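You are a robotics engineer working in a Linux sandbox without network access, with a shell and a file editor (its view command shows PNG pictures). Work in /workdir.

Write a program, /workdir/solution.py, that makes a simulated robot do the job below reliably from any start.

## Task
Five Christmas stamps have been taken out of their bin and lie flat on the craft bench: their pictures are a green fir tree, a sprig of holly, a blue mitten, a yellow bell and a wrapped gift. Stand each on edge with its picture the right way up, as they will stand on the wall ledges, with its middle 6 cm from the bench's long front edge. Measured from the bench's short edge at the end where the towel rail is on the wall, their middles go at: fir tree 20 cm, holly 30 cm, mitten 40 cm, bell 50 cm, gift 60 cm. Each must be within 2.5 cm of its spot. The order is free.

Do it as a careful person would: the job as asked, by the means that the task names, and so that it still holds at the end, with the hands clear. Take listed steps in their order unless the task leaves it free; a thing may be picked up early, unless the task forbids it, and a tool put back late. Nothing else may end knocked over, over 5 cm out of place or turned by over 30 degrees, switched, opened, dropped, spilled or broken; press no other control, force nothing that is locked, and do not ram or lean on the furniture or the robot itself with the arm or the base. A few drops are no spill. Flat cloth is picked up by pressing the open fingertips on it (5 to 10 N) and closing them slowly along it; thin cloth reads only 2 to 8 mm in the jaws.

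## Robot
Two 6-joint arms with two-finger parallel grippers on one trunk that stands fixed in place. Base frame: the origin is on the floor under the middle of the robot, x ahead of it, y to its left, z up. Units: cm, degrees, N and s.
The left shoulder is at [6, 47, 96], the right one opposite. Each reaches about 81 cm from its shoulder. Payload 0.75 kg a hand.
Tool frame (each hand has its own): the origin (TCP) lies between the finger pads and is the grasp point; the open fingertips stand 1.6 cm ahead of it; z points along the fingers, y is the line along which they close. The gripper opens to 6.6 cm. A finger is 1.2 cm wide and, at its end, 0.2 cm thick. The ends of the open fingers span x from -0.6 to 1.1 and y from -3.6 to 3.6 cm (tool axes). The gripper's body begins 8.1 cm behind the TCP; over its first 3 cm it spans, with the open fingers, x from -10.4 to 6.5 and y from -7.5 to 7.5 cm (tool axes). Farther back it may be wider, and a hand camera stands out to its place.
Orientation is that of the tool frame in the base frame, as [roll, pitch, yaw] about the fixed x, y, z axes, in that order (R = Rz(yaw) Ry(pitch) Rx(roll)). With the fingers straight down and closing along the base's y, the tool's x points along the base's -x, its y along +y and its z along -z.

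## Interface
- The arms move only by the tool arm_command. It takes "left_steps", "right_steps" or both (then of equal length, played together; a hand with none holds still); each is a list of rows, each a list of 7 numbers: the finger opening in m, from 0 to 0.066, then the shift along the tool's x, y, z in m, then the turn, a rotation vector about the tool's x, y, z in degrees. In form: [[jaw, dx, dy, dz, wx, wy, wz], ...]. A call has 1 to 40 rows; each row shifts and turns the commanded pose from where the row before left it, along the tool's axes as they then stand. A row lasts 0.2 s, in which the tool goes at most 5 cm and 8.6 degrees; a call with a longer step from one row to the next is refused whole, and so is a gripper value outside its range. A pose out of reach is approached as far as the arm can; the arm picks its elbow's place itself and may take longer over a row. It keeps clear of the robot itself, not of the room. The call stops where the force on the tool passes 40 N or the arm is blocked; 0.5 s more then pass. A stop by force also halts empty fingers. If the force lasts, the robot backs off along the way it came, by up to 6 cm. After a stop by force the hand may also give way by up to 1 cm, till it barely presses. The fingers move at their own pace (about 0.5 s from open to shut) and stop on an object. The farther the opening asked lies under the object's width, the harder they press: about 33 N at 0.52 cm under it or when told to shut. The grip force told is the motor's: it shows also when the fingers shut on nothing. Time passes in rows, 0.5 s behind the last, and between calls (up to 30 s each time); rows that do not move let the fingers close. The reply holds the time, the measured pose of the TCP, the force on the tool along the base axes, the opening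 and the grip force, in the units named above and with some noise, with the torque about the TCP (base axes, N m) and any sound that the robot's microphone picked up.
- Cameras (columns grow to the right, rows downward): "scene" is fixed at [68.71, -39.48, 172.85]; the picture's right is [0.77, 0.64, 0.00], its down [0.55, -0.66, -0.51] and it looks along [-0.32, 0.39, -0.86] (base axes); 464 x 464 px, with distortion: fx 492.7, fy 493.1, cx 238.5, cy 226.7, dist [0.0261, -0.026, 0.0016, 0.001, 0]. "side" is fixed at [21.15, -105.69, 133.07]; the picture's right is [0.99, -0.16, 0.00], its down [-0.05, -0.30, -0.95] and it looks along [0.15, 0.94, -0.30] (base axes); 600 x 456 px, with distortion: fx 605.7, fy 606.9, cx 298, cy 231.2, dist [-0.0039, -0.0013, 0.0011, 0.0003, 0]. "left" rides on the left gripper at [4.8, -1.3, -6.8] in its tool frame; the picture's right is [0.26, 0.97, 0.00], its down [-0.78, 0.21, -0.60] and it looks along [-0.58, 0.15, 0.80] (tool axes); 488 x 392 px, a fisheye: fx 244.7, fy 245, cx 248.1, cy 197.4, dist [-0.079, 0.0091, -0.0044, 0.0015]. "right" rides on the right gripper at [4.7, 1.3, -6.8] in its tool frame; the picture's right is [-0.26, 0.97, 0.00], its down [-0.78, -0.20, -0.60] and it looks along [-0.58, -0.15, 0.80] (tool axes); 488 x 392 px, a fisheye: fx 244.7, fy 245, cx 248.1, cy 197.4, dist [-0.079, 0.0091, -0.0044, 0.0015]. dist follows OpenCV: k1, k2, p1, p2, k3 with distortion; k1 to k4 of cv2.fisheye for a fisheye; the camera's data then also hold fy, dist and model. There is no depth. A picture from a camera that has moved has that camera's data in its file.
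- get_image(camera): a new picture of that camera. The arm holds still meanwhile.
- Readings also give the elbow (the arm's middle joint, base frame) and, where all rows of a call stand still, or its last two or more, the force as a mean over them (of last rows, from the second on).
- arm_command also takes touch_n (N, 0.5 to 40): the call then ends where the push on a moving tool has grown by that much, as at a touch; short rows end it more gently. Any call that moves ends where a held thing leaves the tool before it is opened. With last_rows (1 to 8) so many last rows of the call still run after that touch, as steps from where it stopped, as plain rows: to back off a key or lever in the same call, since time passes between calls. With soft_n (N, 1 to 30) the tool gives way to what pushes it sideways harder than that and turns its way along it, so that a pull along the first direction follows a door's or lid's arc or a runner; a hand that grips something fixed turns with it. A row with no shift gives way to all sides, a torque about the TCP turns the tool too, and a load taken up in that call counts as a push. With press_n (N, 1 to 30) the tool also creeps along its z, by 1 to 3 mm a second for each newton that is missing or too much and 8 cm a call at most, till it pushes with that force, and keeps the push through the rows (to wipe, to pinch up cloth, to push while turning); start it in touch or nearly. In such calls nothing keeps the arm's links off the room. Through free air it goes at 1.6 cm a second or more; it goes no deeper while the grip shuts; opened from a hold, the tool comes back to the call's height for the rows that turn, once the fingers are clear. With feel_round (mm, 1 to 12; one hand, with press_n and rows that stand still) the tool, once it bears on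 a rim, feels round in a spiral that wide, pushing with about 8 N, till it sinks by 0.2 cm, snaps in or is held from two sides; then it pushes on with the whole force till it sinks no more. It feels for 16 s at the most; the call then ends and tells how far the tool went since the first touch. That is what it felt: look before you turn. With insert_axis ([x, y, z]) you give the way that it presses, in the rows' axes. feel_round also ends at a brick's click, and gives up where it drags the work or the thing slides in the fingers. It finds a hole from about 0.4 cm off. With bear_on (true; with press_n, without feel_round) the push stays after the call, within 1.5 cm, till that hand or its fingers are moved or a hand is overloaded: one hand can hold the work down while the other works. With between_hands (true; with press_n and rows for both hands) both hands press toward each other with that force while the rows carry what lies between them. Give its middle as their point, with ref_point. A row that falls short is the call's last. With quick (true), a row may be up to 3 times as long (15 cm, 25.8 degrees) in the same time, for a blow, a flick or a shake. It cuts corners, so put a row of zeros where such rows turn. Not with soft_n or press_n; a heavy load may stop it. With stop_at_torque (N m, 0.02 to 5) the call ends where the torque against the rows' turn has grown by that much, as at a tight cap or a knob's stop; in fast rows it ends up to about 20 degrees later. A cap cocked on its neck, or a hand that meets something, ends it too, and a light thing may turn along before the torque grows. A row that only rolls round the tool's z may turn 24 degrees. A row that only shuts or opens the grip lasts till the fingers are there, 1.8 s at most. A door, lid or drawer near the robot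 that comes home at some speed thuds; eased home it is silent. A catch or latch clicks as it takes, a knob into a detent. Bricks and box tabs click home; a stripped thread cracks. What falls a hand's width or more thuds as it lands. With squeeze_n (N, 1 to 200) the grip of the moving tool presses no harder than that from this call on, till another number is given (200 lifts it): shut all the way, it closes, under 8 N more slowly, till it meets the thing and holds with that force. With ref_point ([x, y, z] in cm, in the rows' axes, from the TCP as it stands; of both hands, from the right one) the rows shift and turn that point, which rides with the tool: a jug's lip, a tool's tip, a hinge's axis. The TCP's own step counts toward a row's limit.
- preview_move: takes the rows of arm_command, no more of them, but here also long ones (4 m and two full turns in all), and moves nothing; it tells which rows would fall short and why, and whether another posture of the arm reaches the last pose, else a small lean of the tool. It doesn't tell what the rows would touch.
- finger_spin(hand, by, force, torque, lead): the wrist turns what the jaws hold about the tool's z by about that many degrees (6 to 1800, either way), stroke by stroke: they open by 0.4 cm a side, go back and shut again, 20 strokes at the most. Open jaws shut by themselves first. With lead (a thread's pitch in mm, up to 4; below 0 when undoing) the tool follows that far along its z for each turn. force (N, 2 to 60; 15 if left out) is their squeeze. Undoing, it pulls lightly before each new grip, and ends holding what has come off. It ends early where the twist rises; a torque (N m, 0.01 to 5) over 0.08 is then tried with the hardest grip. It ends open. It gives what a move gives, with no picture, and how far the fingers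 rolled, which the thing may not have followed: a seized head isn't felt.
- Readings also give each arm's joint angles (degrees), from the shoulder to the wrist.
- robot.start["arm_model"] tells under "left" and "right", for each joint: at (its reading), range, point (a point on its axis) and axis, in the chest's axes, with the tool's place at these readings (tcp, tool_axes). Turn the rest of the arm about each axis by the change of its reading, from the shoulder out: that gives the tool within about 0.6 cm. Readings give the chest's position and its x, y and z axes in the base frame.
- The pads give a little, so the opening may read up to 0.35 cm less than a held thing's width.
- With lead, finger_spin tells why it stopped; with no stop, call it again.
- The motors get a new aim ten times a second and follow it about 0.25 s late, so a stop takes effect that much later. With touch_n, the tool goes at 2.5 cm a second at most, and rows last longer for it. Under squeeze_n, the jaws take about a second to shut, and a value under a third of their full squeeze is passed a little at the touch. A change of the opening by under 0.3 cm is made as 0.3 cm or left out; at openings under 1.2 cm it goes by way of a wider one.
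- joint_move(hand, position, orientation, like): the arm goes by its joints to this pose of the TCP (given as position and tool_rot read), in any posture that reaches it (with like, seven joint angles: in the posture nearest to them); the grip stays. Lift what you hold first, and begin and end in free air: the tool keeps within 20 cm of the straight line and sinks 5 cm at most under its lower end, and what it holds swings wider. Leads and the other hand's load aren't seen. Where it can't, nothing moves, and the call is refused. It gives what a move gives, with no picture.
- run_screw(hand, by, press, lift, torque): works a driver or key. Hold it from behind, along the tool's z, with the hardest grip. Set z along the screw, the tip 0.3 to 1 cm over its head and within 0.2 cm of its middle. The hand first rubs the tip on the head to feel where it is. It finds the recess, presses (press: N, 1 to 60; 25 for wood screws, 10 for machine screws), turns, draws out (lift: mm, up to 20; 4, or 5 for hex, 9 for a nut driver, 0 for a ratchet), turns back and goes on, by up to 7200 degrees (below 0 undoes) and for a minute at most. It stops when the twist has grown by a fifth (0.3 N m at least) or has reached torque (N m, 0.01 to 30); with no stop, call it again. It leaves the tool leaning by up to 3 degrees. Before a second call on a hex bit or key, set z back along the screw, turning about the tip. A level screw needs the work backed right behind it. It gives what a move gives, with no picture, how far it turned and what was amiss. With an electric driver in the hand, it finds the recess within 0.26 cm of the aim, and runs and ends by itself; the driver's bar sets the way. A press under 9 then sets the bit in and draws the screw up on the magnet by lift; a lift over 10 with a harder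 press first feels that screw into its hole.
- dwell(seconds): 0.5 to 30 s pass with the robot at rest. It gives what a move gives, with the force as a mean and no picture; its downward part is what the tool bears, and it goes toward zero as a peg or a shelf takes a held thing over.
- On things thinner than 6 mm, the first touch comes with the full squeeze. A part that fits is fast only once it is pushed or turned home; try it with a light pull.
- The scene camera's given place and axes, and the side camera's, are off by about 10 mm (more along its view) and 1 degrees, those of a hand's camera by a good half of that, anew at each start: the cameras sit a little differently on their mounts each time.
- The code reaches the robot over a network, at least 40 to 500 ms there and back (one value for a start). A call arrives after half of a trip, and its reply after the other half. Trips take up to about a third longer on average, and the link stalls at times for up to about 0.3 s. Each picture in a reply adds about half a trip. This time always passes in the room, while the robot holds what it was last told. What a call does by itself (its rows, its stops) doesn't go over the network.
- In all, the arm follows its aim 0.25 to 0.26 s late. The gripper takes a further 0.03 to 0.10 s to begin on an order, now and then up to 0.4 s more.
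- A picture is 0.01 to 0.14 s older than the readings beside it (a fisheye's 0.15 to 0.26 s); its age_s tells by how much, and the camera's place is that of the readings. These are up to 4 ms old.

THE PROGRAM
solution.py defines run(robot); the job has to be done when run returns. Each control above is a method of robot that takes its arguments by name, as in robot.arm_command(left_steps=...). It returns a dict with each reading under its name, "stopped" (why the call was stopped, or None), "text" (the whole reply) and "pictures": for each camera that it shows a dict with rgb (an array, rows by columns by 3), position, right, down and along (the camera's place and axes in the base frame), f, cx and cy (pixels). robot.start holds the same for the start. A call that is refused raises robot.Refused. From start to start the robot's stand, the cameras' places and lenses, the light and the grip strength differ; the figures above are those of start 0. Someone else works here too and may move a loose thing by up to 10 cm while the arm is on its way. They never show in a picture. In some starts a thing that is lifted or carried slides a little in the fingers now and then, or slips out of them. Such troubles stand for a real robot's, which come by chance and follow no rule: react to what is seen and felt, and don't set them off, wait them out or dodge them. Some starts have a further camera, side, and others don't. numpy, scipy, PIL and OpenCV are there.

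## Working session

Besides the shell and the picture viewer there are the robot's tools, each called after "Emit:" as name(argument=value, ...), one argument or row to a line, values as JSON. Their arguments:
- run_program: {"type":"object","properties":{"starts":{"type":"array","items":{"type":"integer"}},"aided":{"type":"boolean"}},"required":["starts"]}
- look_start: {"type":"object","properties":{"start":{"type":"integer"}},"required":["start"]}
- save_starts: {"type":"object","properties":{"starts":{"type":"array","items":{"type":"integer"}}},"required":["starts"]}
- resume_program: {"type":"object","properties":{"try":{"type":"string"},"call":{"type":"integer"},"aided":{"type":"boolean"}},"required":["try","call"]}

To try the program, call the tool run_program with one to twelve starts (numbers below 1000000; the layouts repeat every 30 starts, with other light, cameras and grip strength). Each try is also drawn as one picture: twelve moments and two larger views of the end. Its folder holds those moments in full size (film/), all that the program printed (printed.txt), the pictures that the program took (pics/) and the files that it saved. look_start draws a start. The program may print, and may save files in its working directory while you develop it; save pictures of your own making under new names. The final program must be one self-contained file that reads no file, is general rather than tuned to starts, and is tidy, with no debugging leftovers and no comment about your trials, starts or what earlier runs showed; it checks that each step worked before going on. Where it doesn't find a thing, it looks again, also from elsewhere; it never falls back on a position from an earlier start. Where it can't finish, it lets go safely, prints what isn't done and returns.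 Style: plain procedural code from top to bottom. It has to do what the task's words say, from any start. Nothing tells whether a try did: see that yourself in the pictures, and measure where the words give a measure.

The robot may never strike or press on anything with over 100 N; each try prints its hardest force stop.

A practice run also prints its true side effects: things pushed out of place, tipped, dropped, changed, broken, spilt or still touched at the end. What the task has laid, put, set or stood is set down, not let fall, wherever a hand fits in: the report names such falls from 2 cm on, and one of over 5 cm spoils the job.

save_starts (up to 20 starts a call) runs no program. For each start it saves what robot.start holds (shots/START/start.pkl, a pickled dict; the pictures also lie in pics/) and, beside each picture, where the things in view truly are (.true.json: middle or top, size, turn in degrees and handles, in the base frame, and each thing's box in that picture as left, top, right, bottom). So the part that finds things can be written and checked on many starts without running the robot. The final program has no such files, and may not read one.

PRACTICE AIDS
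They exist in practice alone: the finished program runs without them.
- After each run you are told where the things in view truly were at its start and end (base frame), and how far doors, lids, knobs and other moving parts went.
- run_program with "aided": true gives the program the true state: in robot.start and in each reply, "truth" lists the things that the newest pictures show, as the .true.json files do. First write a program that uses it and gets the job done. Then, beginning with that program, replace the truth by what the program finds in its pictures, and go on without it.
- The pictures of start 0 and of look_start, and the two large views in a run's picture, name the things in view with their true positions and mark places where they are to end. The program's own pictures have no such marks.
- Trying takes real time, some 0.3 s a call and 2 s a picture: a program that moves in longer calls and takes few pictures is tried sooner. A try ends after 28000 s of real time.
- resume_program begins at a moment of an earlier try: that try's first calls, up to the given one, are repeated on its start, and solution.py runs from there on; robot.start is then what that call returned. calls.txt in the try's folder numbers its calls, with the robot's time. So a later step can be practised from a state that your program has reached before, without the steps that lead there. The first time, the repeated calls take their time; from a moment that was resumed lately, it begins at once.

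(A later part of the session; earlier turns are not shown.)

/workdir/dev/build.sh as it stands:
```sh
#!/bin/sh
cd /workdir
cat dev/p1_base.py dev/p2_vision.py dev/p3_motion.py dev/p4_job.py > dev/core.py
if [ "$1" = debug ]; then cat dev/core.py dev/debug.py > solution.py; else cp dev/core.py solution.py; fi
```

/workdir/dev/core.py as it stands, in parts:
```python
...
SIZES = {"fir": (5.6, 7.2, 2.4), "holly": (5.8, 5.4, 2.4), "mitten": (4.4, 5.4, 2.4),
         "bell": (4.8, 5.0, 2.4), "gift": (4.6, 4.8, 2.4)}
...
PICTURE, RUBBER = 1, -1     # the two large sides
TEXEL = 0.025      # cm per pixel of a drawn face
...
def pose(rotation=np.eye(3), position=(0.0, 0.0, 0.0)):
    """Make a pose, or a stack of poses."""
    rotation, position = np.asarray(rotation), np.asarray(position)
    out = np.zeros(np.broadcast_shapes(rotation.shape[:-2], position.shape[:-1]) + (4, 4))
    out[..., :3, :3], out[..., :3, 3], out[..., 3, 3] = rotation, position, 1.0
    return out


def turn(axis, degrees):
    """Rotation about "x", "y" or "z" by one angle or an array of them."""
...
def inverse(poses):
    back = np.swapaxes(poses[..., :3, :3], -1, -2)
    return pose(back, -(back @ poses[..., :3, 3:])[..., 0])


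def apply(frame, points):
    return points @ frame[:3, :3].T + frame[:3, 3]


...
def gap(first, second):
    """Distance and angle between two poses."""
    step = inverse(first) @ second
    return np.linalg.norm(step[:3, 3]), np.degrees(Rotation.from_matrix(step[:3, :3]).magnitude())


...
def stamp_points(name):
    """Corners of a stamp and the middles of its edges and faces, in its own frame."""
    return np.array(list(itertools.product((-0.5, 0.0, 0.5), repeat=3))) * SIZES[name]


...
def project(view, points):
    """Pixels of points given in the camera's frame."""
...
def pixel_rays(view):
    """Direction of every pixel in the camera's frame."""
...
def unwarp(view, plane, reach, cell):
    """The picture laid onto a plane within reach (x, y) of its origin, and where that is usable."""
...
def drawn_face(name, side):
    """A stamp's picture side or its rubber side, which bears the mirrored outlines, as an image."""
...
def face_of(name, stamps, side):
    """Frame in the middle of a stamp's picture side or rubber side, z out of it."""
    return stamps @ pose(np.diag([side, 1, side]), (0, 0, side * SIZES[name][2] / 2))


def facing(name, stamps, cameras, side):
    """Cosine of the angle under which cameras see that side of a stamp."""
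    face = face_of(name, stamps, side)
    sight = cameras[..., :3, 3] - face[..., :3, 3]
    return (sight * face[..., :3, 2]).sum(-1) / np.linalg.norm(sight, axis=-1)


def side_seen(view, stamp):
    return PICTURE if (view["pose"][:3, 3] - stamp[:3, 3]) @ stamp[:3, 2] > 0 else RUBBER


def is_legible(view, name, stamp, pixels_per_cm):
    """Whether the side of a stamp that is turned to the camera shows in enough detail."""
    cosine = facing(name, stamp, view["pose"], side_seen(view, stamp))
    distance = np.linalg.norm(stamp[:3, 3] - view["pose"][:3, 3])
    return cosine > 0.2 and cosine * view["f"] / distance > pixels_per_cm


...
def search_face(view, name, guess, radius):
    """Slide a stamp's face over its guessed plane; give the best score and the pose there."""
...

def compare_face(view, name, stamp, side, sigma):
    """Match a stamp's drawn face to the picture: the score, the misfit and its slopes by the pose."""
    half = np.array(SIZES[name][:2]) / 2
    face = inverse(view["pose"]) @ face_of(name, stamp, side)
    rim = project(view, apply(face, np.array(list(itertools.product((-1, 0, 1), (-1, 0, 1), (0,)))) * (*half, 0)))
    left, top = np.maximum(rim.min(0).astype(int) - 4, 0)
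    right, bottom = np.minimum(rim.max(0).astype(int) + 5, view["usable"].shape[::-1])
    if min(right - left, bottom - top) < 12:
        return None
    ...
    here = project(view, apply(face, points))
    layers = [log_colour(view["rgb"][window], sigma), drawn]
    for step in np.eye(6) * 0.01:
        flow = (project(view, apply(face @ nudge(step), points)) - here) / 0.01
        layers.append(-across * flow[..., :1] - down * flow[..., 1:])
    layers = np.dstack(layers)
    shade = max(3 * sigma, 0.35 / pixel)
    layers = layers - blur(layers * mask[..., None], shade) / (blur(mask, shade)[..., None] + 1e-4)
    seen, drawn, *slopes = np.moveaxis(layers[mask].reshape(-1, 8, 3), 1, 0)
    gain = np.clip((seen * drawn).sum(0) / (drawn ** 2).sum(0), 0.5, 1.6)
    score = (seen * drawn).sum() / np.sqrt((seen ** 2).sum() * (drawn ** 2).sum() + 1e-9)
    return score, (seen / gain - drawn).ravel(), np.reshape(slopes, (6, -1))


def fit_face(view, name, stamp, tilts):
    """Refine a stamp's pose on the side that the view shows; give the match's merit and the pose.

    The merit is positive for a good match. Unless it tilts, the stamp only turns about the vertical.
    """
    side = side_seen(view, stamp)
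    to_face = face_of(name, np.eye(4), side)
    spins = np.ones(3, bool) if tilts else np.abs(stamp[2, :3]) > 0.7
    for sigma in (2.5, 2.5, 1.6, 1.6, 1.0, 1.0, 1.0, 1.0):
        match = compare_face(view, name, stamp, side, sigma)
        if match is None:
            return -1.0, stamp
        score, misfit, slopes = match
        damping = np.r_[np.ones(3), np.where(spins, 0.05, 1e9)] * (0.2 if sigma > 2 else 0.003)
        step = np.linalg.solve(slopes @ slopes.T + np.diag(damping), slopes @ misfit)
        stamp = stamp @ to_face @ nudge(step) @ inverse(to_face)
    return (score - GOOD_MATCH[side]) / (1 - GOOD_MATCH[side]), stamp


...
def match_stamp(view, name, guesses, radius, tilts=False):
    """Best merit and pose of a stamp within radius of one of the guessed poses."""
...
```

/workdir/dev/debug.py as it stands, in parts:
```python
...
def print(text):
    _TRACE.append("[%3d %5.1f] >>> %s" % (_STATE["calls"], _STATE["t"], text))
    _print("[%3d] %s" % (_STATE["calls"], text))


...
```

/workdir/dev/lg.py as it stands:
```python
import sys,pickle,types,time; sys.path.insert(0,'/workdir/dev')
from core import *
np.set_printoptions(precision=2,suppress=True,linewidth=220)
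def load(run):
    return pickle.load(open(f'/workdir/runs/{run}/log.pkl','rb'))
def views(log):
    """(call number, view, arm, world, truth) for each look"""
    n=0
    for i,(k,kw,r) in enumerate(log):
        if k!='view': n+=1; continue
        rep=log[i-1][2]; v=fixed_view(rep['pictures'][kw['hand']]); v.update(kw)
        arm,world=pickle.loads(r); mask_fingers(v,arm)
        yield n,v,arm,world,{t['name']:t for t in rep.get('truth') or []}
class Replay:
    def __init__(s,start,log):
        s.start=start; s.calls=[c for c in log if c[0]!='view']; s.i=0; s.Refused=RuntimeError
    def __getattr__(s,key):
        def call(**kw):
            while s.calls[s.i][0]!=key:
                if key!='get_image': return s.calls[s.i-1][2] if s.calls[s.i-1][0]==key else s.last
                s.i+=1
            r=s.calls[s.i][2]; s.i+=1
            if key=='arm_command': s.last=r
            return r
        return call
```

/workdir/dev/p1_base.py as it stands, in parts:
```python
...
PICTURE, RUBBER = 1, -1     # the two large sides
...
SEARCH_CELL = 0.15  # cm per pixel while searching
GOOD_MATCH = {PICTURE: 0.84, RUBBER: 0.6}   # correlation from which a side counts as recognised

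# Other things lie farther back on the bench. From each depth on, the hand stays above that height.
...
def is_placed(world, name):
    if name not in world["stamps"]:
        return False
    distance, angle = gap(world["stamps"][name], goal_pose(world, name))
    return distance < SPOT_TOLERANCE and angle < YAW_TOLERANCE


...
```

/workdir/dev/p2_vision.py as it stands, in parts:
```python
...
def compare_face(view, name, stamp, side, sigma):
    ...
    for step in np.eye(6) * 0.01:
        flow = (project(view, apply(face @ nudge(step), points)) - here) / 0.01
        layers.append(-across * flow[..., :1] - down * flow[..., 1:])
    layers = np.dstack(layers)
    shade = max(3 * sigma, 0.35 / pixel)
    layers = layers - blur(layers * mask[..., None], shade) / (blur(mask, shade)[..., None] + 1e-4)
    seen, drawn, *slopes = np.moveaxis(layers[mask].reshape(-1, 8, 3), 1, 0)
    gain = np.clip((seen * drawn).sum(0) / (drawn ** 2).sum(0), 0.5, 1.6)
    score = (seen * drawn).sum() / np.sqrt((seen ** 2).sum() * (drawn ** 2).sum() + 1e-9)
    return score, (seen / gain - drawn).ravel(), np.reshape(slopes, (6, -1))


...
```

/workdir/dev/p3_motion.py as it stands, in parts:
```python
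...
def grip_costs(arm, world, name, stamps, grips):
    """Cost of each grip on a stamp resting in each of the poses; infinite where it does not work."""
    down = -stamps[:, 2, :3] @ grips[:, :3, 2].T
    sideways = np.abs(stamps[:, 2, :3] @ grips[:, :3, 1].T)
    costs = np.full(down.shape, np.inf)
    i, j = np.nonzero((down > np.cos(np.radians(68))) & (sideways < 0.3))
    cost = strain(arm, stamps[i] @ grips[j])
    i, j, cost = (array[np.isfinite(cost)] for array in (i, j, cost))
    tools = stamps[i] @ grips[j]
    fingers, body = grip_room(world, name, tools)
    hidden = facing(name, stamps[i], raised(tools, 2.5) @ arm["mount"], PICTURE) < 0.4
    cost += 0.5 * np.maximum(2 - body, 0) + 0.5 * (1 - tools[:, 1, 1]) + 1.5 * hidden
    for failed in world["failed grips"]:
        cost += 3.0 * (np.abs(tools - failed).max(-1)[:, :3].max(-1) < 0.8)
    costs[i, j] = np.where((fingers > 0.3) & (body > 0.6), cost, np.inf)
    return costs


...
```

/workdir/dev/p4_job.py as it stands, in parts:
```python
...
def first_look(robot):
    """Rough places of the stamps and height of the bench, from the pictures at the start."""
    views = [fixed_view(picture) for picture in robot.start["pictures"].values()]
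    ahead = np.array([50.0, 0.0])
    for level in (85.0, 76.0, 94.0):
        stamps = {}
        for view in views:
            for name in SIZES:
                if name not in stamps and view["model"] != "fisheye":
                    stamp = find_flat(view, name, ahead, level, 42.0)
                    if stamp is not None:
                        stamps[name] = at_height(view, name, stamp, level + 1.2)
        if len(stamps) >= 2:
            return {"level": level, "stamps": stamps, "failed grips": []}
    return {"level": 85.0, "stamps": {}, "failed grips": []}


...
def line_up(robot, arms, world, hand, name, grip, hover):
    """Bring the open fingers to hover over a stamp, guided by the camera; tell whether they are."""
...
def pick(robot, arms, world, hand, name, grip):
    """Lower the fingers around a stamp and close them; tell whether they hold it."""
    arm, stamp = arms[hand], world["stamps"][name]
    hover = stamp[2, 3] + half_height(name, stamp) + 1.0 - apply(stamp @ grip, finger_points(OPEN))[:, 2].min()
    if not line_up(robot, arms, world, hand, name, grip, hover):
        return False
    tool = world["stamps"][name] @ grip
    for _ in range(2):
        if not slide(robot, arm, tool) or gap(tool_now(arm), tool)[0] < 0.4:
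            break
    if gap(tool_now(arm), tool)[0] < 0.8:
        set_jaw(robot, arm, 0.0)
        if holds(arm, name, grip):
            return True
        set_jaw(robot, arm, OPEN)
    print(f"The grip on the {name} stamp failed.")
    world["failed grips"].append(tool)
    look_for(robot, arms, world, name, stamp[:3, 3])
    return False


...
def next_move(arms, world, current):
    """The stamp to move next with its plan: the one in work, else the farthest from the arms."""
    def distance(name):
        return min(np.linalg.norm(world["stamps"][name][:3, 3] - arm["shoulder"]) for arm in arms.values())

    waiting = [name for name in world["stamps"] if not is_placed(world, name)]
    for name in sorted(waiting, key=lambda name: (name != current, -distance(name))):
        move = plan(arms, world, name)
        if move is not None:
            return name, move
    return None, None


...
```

```bash
cd /workdir; sed -n 1,200p runs/011_start16/trace.txt | cut -c1-200 | grep -v "^\[.*slide"
```

```text
[  0   0.0] first_look 85.0 {'fir': array([46.05, 10.93]), 'holly': array([45.35, 22.14]), 'mitten': array([ 47.81, -11.49]), 'bell': array([46.8 , -0.29]), 'gift': array([ 48.33, -22.73])} (8.7s)
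[ 27  92.7] survey True bench [28.28 42.72 86.12] yaw 2.95
   {'fir': array([49.51, 10.93]), 'holly': array([49.11, 21.95]), 'mitten': array([ 50.89, -11.11]), 'bell': array([50.12, -0.05]), 'gift': array([ 51.08, -22.07])}
   [('right', array([ 0.16,  0.04, -0.04, -1.91,  0.72,  0.14,  0.16,  0.07, -0.03,  0.16, -0.95,  0.14]), array([-0.06, -0.26, -0.4 ])), ('left', array([ 0.05, -0.23, -0.25, -0.78, -0.44, -1.52, -0.0
[ 27  92.7] plan bell left from [ 19.61 -43.84   1.2 ] up[ 0. -0.  1.] lean -45.0 yaw 0.0 to [  7.5 -53.    1.2] up[0. 0. 1.] lean -45.0 yaw -30.0 close[-1.  0.  0.] (0.4s)
[ 33 110.3] pick True width 4.69 (0.8s)
[ 34 112.2] held_pose [0. 0. 0. 0. 0. 0.] UNSEEN w 4.69 (0.0s)
[ 35 116.8] held_pose [0. 0. 0. 0. 0. 0.] UNSEEN w 4.69 (0.0s)
[ 40 126.4] carry bell rests off [-0.01 -0.32  0.   -0.   -0.   -0.74] (1.7s)
[ 40 126.4] plan bell right from [  7.23 -52.83   1.2 ] up[ 0. -0.  1.] lean 35.0 yaw -31.0 to [  6.  -50.    2.5] up[0. 1. 0.] lean -55.0 yaw 0.0 close[-1.  0.  0.] (0.0s)
[ 48 164.6] look_for bell [41.35 -2.24 87.32] up[0. 0. 1.] (6.7s)
[ 48 164.6] pick False width 6.60 (7.0s)
[ 48 164.6] plan bell left from [ 10.74 -45.57   1.2 ] up[0. 0. 1.] lean -30.0 yaw -32.0 to [  7.5 -48.    1.2] up[0. 0. 1.] lean -30.0 yaw -60.0 close[-1.  0.  0.] (0.4s)
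[ 55 191.3] pick True width 4.69 (0.9s)
[ 57 193.2] held_pose [ 0.1   0.03 -0.02 -0.2  -0.31  0.07] w 4.69 (0.2s)
[ 59 198.7] held_pose [ 0.32  0.05  0.42  0.92 -0.41  0.58] w 4.69 (0.2s)
[ 63 207.7] carry bell rests off [0.03 0.09 0.   0.   0.   0.03] (1.8s)
[ 63 207.7] plan bell right from [  7.51 -48.09   1.2 ] up[-0.  0.  1.] lean 35.0 yaw -60.0 to [  6.  -50.    2.5] up[0. 1. 0.] lean -55.0 yaw 0.0 close[-1.  0.  0.] (0.0s)
[ 70 233.8] pick True width 4.69 (0.7s)
[ 72 235.8] held_pose [ 0.01 -0.02 -0.18 -0.81 -1.3  -0.47] w 4.69 (0.2s)
[ 75 247.1] held_pose [ 0.01 -0.02 -0.17  0.02 -1.62 -0.02] w 4.69 (0.2s)
[ 79 257.4] carry bell rests off [-0.07  0.    0.22 -0.    0.1   0.  ] (3.0s)
[ 79 257.4] plan mitten right from [ 19.83 -54.92   1.2 ] up[-0. -0.  1.] lean -20.0 yaw -0.0 to [  7.5 -63.    1.2] up[0. 0. 1.] lean -20.0 yaw 0.0 close[-1.  0.  0.] (0.4s)
[ 85 275.6] pick True width 4.30 (0.7s)
[ 87 277.5] held_pose [0. 0. 0. 0. 0. 0.] UNSEEN w 4.30 (0.6s)
[ 89 283.8] held_pose [0. 0. 0. 0. 0. 0.] UNSEEN w 4.30 (0.6s)
[ 93 293.9] carry mitten rests off [-0.09  0.02  0.   -0.    0.   -0.55] (2.7s)
[ 93 293.9] plan mitten right from [  7.52 -62.91   1.2 ] up[-0. -0.  1.] lean 40.0 yaw -1.0 to [  6.  -40.    2.7] up[0. 1. 0.] lean -50.0 yaw 0.0 close[-1.  0.  0.] (0.0s)
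[ 99 310.8] pick True width 4.30 (0.7s)
[101 312.7] held_pose [ 0.03 -0.02 -0.05 -0.8  -2.05 -0.49] w 4.30 (0.2s)
[103 320.9] held_pose [ 0.03 -0.02 -0.03 -0.56 -1.91 -0.3 ] w 4.30 (0.2s)
[107 330.6] carry mitten rests off [-0.12  0.    0.24 -0.    0.63  0.  ] (2.5s)
[107 330.6] plan fir left from [ 19.69 -32.68   1.2 ] up[ 0. -0.  1.] lean -20.0 yaw 0.0 to [  7.5 -23.    1.2] up[0. 0. 1.] lean -20.0 yaw -30.0 close[-1.  0.  0.] (0.1s)
[118 362.3] pick True width 5.52 (1.1s)
[120 364.2] held_pose [ 0.01  0.04  0.1   0.18 -0.66 -0.02] w 5.52 (0.4s)
[122 370.9] held_pose [ 0.    0.04  0.1   0.21 -0.68 -0.  ] w 5.52 (0.3s)
[126 380.1] carry fir rests off [-0.07 -0.04  0.   -0.    0.    0.17] (2.5s)
[126 380.1] plan fir left from [  7.5  -22.92   1.2 ] up[-0. -0.  1.] lean 35.0 yaw -30.0 to [  6.  -20.    3.6] up[0. 1. 0.] lean -55.0 yaw 0.0 close[-1.  0.  0.] (0.0s)
[132 397.1] pick True width 5.52 (0.6s)
[134 399.1] held_pose [ 0.09  0.02 -0.01 -0.21 -1.84 -0.11] w 5.52 (0.5s)
[137 410.8] held_pose [ 0.09  0.02 -0.02 -0.51 -2.12 -0.27] w 5.52 (0.5s)
[141 420.0] carry fir rests off [ 0.33  0.    0.23  0.   -1.13 -0.  ] (2.9s)
[141 420.0] plan gift right from [ 19.39 -65.96   1.2 ] up[-0. -0.  1.] lean -5.0 yaw -0.0 to [  7.5 -68.    1.2] up[0. 0. 1.] lean -5.0 yaw 0.0 close[-1.  0.  0.] (0.3s)
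[151 450.0] pick True width 4.49 (0.4s)
[153 452.0] held_pose [ 0.11 -0.02  0.07  0.34 -0.31  0.17] w 4.49 (0.2s)
[155 457.4] held_pose [ 0.11 -0.02  0.06 -0.05 -0.25  0.24] w 4.49 (0.2s)
[159 467.5] carry gift rests off [-0.11  0.1   0.   -0.    0.    0.09] (1.2s)
[159 467.5] plan gift right from [  7.6  -67.89   1.2 ] up[-0. -0.  1.] lean 40.0 yaw 0.0 to [  6.  -60.    2.4] up[0. 1. 0.] lean -50.0 yaw 0.0 close[-1.  0.  0.] (0.0s)
[165 482.0] pick True width 4.49 (0.2s)
[167 483.9] held_pose [ 0.01 -0.02 -0.03 -0.35 -1.6  -0.29] w 4.49 (0.2s)
[169 493.0] held_pose [-0.04 -0.02  0.22 -0.19 -2.14 -0.01] w 4.49 (0.2s)
[173 503.2] carry gift rests off [-0.18  0.    0.23 -0.    0.12 -0.  ] (1.6s)
[173 503.2] plan holly left from [ 19.77 -21.74   1.2 ] up[ 0. -0.  1.] lean 0.0 yaw 0.0 to [ 7.5 -8.   1.2] up[0. 0. 1.] lean -0.0 yaw 0.0 close[-1.  0.  0.] (0.2s)
[181 529.8] pick True width 5.70 (0.6s)
[183 531.8] held_pose [ 0.01  0.03 -0.19 -0.01 -0.24  0.08] w 5.70 (0.4s)
[184 536.5] >>> The left arm stopped: stopped in row 11 (left hand): the held thing left the tool; the commanded pose is now the measured one
[184 536.5] held_pose gone (0.0s)
[184 536.5] >>> The holly stamp slipped out of the fingers.
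[188 546.2] look_for holly [47.37 24.55 87.32] up[ 0. -0.  1.] (3.9s)
[188 546.2] carry holly rests off [11.12 10.63  0.   -0.   -0.   -2.03] (4.2s)
[188 546.2] plan holly left from [ 18.13 -19.12   1.2 ] up[ 0. -0.  1.] lean 25.0 yaw -2.0 to [  6.  -30.    2.7] up[0. 1. 0.] lean -65.0 yaw 0.0 close[-1.  0.  0.] (0.0s)
[194 565.2] pick True width 5.70 (0.5s)
[196 567.2] held_pose [ 0.13  0.03 -0.23 -0.21 -1.89  0.15] w 5.70 (0.4s)
[199 579.3] held_pose [ 0.14  0.03 -0.24  0.1  -2.33  0.31] w 5.70 (0.5s)
[203 588.0] carry holly rests off [ 0.22  0.    0.33 -0.   -0.4   0.  ] (3.2s)
[207 603.9] inspect_row fir 0.41/1 mitten 0.16/1 gift 0.18/0 bell 0.06/1 holly 0.30/0 (5.0s)
[207 603.9] >>> All five stamps stand on their spots.
```

```bash
cd /workdir/dev; cat > t_scores.py <<'E'
from lg import *
import sys,glob,os
# dataset of views with the believed stamp poses (kept only where they agree with the truth)
out=[]
for run in sorted(os.listdir('/workdir/runs')):
    if not run.startswith(('005','006','011')): continue
    if not os.path.exists(f'/workdir/runs/{run}/log.pkl'): continue
    start,log=load(run); k=0
    for n,v,arm,world,truth in views(log):
        if world is None or n<28 or (run=='011_start15' and n>75): continue
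        items=[]
        for name,st in world['stamps'].items():
            t=truth.get(name+' stamp')
            if t is None or np.linalg.norm(np.array(t['centre'])-st[:3,3])>1.0: continue
            if side_seen(v,st)!=PICTURE or not is_legible(v,name,st,3.0): continue
            items.append((name,st))
        if items:
            vv={k:x for k,x in v.items() if k not in('rays',)}
            out.append((run,n,vv,items,world['level'])); k+=1
    print(run,k,flush=True)
pickle.dump(out,open('/workdir/dev/ds.pkl','wb'))
E
time python t_scores.py; ls -la ds.pkl
```

```text
005_start2 41
006_start0 49
006_start1 37
006_start3 37
006_start4 40
006_start5 44
006_start6 44
011_start10 40
011_start11 35
011_start12 16
011_start13 35
011_start14 38
011_start15 15
011_start16 54
011_start7 42
011_start8 38
011_start9 48
-rw-r--r-- 1 agent agent 500469936 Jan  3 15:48 ds.pkl
real	0m14.755s
user	0m13.245s
sys	0m1.644s
```

```bash
cd /workdir/dev; cat > t_scores2.py <<'E'
from lg import *
import core,sys
ds=pickle.load(open('ds.pkl','rb'))
res=[]
t0=time.time()
for i,(run,n,v,items,level) in enumerate(ds):
    v=dict(v); v['rays']=pixel_rays(v)
    for name,st in items:
        pix=project(v,apply(inverse(v['pose'])@st,stamp_points(name)[2::3]))
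        ij=np.round(pix).astype(int)
        if (ij<0).any() or (ij[:,0]>=488).any() or (ij[:,1]>=392).any(): continue
        us=v['usable'][ij[:,1],ij[:,0]].mean()
        if us<0.85: continue
        guesses = pose(turn("z", np.array([0, -12, 12])) @ st[:3, :3], st[:3, 3])
        m,p=match_stamp(v,name,guesses,3.0)
        d=np.linalg.norm(v['pose'][:3,3]-st[:3,3]); c=facing(name,st,v['pose'],PICTURE)
        res.append((i,run,n,name,0.84+0.16*m,d,c,None if p is None else gap(p,st),p))
pickle.dump(res,open('sc.pkl','wb'))
print(len(res),time.time()-t0)
for name in SIZES:
    s=np.array([r[4] for r in res if r[3]==name and r[5]<15])
    print(name,len(s),np.percentile(s,[0,2,5,10,25,50,90]))
    s=np.array([r[4] for r in res if r[3]==name and r[5]>=15])
    print('  far',len(s),np.percentile(s,[0,2,5,10,25,50,90]))
for r in res:
    if r[4]<0.86 and r[5]<16: print(r[:4],np.round(r[4:7],2),np.round(r[7],1) if r[7] else None)
E
time python t_scores2.py
```

```text
633 124.57816743850708
fir 81 [0.85 0.9  0.92 0.93 0.94 0.96 0.97]
  far 36 [0.9  0.91 0.92 0.93 0.95 0.96 0.97]
holly 69 [0.93 0.94 0.95 0.95 0.95 0.96 0.98]
  far 47 [0.35 0.35 0.47 0.61 0.95 0.97 0.99]
mitten 67 [0.81 0.82 0.84 0.87 0.92 0.94 0.97]
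  far 56 [0.69 0.83 0.86 0.88 0.89 0.94 0.97]
bell 102 [0.91 0.92 0.93 0.94 0.95 0.96 0.98]
  far 69 [0.68 0.89 0.93 0.94 0.95 0.97 0.98]
gift 48 [0.93 0.93 0.95 0.95 0.96 0.97 0.98]
  far 58 [0.68 0.68 0.68 0.75 0.96 0.98 0.98]
(285, '006_start6', 149, 'gift') [ 0.68 15.49  0.99] None
(420, '011_start14', 44, 'fir') [ 0.85 12.73  0.48] [0.2 0.6]
(463, '011_start15', 58, 'mitten') [ 0.86 13.83  0.84] [0.1 0.1]
(464, '011_start15', 60, 'mitten') [ 0.82 11.66  0.77] [0.1 0. ]
(466, '011_start15', 65, 'mitten') [ 0.86 13.92  0.84] [0.2 0.1]
(467, '011_start15', 67, 'mitten') [ 0.83 11.58  0.76] [0.1 0. ]
(470, '011_start15', 74, 'mitten') [ 0.81 11.53  0.77] [0.2 0. ]
(549, '011_start7', 110, 'mitten') [ 0.83 14.7   0.93] [0.2 0.2]
real	2m5.148s
user	2m3.469s
sys	0m1.796s
```

```bash
cd /workdir/dev; cat > t_res.py <<'E'
from lg import *
ds=pickle.load(open('ds.pkl','rb')); res=pickle.load(open('sc.pkl','rb'))
sel=sorted([r for r in res if r[7] is not None and r[7][0]<0.6],key=lambda r:r[4])[:24]
tiles=[]
for r in sel:
    v=ds[r[0]][2]; name=r[3]
    im,us,g=unwarp(v,face_of(name,r[8],PICTURE),(3.2,3.8),0.03)
    im=im.copy(); im[us==0]//=2
    cv2.putText(im,'%s %.2f'%(r[1][-4:],r[4]),(2,14),0,0.5,(255,0,0),1)
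    tiles.append(im)
d=drawn_face('mitten',PICTURE); d=cv2.resize(d,None,fx=TEXEL/0.03,fy=TEXEL/0.03,interpolation=cv2.INTER_AREA)
t=np.zeros_like(tiles[0]); y,x=(np.array(t.shape[:2])-d.shape[:2])//2; t[y:y+d.shape[0],x:x+d.shape[1]]=d; tiles[-1]=t
cv2.imwrite('../view/res.png',np.vstack([np.hstack(tiles[i:i+8]) for i in range(0,24,8)])[...,::-1])
E
python t_res.py
```

```text
(no output)
```

View /workdir/view/res.png

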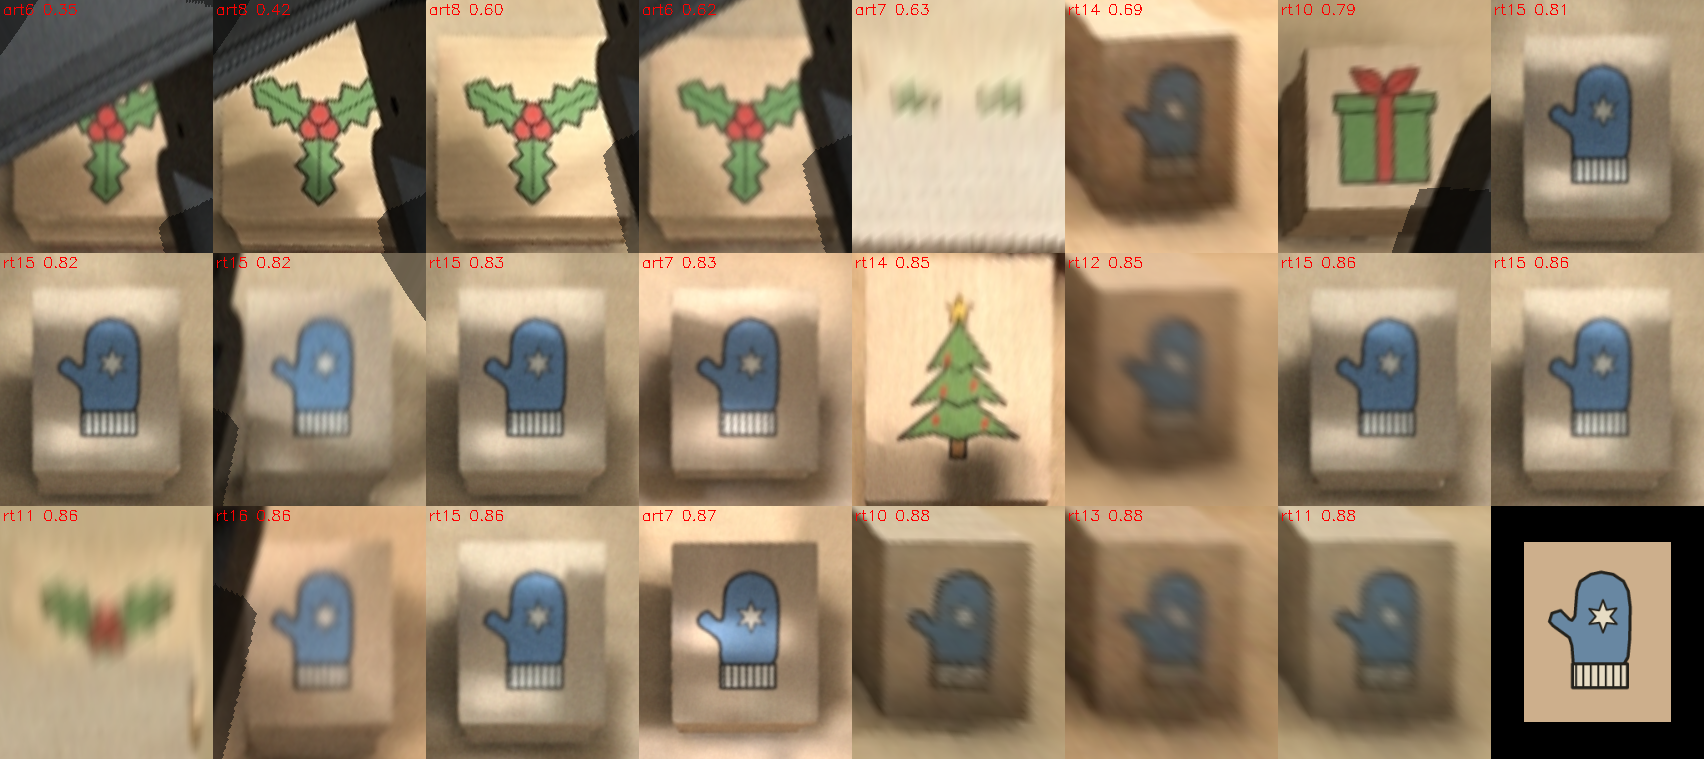

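```bash
cd /workdir/dev; cat > t_w.py <<'E'
from lg import *
import core,sys
src=open('core.py').read()
a=src.index('def compare_face'); b=src.index('def fit_face')
body=src[a:b].replace("seen, drawn, *slopes = np.moveaxis(layers[mask].reshape(-1, 8, 3), 1, 0)",
 "layers = layers[mask].reshape(-1, 8, 3)\n    seen, drawn, *slopes = np.moveaxis(layers - (1 - WEIGHT) * layers.mean(-1, keepdims=True), 1, 0)")
exec(body,core.__dict__)
ds=pickle.load(open('ds.pkl','rb')); res=pickle.load(open('sc.pkl','rb'))
good=[r for r in res if r[7] is not None and r[7][0]<0.6 and r[4]>0.68 and not (r[3]=='holly' and r[4]<0.87)]
good.sort(key=lambda r:r[4])
rng=np.random.default_rng(0)
sel=good[:40]+[good[i] for i in rng.choice(np.arange(40,len(good)),40,replace=False)]
sel=sel[int(sys.argv[1])::2]
out=[]
for r in sel:
    v=dict(ds[r[0]][2]); v['rays']=pixel_rays(v); name=r[3]; st=r[8]; level=ds[r[0]][4]
    # wrong candidates: other names, any in-plane rotation
    cands=[]
    for other in SIZES:
        hits=[]
        for ang in range(0,360,15):
            if other==name and (ang<40 or ang>320): continue
            g=st@pose(turn('z',ang))
            hits.append(search_face(v,other,g,1.5))
        hits.sort(key=lambda h:-h[0])
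        cands+=[(other,h[1]) for h in hits[:2] if h[0]>0.4]
    row={}
    for w in (1,0.6,0.4,0.25):
        core.WEIGHT=w
        m,p=fit_face(v,name,st,False)
        fs=[]
        for o,g in cands:
            mm,pp=fit_face(v,o,g,False)
            if o==name and gap(pp,st)[1]<15: continue
            fs.append((0.84+0.16*mm,o))
        row[w]=(0.84+0.16*m,gap(p,st),fs)
    out.append((r[:7],row))
pickle.dump(out,open(f'w{sys.argv[1]}.pkl','wb'))
E
(time python t_w.py 0) & python t_w.py 1; wait
python - <<'E'
import pickle,numpy as np
np.set_printoptions(precision=2,suppress=True,linewidth=200)
out=pickle.load(open('w0.pkl','rb'))+pickle.load(open('w1.pkl','rb'))
for w in (1,0.6,0.4,0.25):
    t=np.array([row[w][0] for r,row in out])
    fo=np.array([max([s for s,o in row[w][2] if o!=r[3]],default=0) for r,row in out])
    fs=np.array([max([s for s,o in row[w][2] if o==r[3] and o!='holly'],default=0) for r,row in out])
    fh=np.array([max([s for s,o in row[w][2] if o==r[3] and o=='holly'],default=0) for r,row in out])
    print(w,'true',np.sort(t)[:10],np.median(t),'\n   other',np.sort(fo)[::-1][:8],'\n   self',np.sort(fs)[::-1][:8],'holly',np.sort(fh)[::-1][:5], '\n   margin',np.sort(t-np.maximum(fs,fh))[:6],'shift',np.percentile([row[w][1] for r,row in out],[50,95,100],axis=0).T)
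E
```

```text
1 true [0.42 0.79 0.81 0.82 0.82 0.83 0.83 0.83 0.85 0.86] 0.9126312147611092 
   other [0.53 0.38 0.38 0.32 0.32 0.28 0.27 0.27] 
   self [0.77 0.74 0.65 0.65 0.63 0.62 0.61 0.6 ] holly [0.92 0.92 0.84 0.83 0.81] 
   margin [0.03 0.06 0.07 0.11 0.14 0.15] shift [[ 0.    0.01  1.19]
 [ 0.    0.08 12.68]]
0.6 true [0.83 0.84 0.85 0.85 0.86 0.86 0.87 0.88 0.89 0.89] 0.9282880585648945 
   other [0.4  0.39 0.38 0.3  0.29 0.28 0.28 0.24] 
   self [0.75 0.73 0.71 0.69 0.68 0.68 0.67 0.67] holly [0.92 0.92 0.85 0.84 0.83] 
   margin [0.03 0.06 0.1  0.13 0.13 0.16] shift [[0.01 0.18 0.36]
 [0.02 0.37 2.46]]
0.4 true [0.86 0.87 0.88 0.89 0.9  0.9  0.9  0.91 0.91 0.91] 0.9401007891531873 
   other [0.4  0.39 0.33 0.31 0.3  0.29 0.23 0.23] 
   self [0.75 0.75 0.73 0.73 0.72 0.72 0.72 0.71] holly [0.92 0.92 0.86 0.85 0.85] 
   margin [0.03 0.05 0.08 0.1  0.11 0.13] shift [[0.02 0.35 0.53]
 [0.04 0.68 2.69]]
0.25 true [0.88 0.89 0.91 0.92 0.92 0.92 0.92 0.93 0.93 0.93] 0.9498970053590607 
   other [0.4  0.4  0.39 0.38 0.37 0.36 0.18 0.18] 
   self [0.78 0.78 0.78 0.77 0.77 0.76 0.76 0.75] holly [0.93 0.92 0.87 0.87 0.86] 
   margin [0.02 0.04 0.06 0.07 0.09 0.09] shift [[0.04 0.51 0.69]
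 [0.07 0.9  2.8 ]]
real	0m50.521s
user	0m49.228s
sys	0m1.201s
```

```bash
cd /workdir/dev; cp p1_base.py p2_vision.py p3_motion.py p4_job.py ../bak/; python - <<'E'
import re
def sub(f,a,b):
    s=open(f).read(); assert s.count(a)==1,(f,a,s.count(a)); open(f,'w').write(s.replace(a,b))
sub('p1_base.py','''GOOD_MATCH = {PICTURE: 0.84, RUBBER: 0.6}   # correlation from which a side counts as recognised
''','''GOOD_MATCH = {PICTURE: 0.81, RUBBER: 0.6}   # correlation from which a side counts as recognised
BRIGHTNESS_WEIGHT = {PICTURE: 0.4, RUBBER: 1.0}     # against hue, which shadows leave alone
''')
sub('p2_vision.py','''    score = (seen * drawn).sum() / np.sqrt((seen ** 2).sum() * (drawn ** 2).sum() + 1e-9)
''','''    a, b = (colours - (1 - BRIGHTNESS_WEIGHT[side]) * colours.mean(1, keepdims=True) for colours in (seen, drawn))
    score = (a * b).sum() / np.sqrt((a ** 2).sum() * (b ** 2).sum() + 1e-9)
''')
sub('p3_motion.py','for failed in world["failed grips"]:','for failed in world["failed grips"][name]:')
sub('p4_job.py','''    ahead = np.array([50.0, 0.0])
    for level in (85.0, 76.0, 94.0):
        stamps = {}
''','''    ahead, failed = np.array([50.0, 0.0]), {name: [] for name in SIZES}
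    for level in (85.0, 76.0, 94.0):
        stamps = {}
''')
sub('p4_job.py','''"stamps": stamps, "failed grips": []}''','''"stamps": stamps, "failed grips": failed}''')
sub('p4_job.py','''"stamps": {}, "failed grips": []}''','''"stamps": {}, "failed grips": failed}''')
sub('p4_job.py','''    if not line_up(robot, arms, world, hand, name, grip, hover):
        return False
''','''    if not line_up(robot, arms, world, hand, name, grip, hover):
        world["failed grips"][name].append(stamp @ grip)
        return False
''')
sub('p4_job.py','''    world["failed grips"].append(tool)
''','''    world["failed grips"][name].append(tool)
''')
sub('p4_job.py','''    """The stamp to move next with its plan: the one in work, else the farthest from the arms."""
    def distance(name):
        return min(np.linalg.norm(world["stamps"][name][:3, 3] - arm["shoulder"]) for arm in arms.values())

    waiting = [name for name in world["stamps"] if not is_placed(world, name)]
    for name in sorted(waiting, key=lambda name: (name != current, -distance(name))):
''','''    """The stamp to move next with its plan: the one in work, else the farthest from the arms.

    A stamp on which grip after grip fails has to wait for the others.
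    """
    def rank(name):
        distance = min(np.linalg.norm(world["stamps"][name][:3, 3] - arm["shoulder"]) for arm in arms.values())
        return len(world["failed grips"][name]) // 4, name != current, -distance

    for name in sorted((name for name in world["stamps"] if not is_placed(world, name)), key=rank):
''')
E
cd ..; sh dev/build.sh debug; python -c "import ast;ast.parse(open('solution.py').read())"
```

```text
(no output)
```

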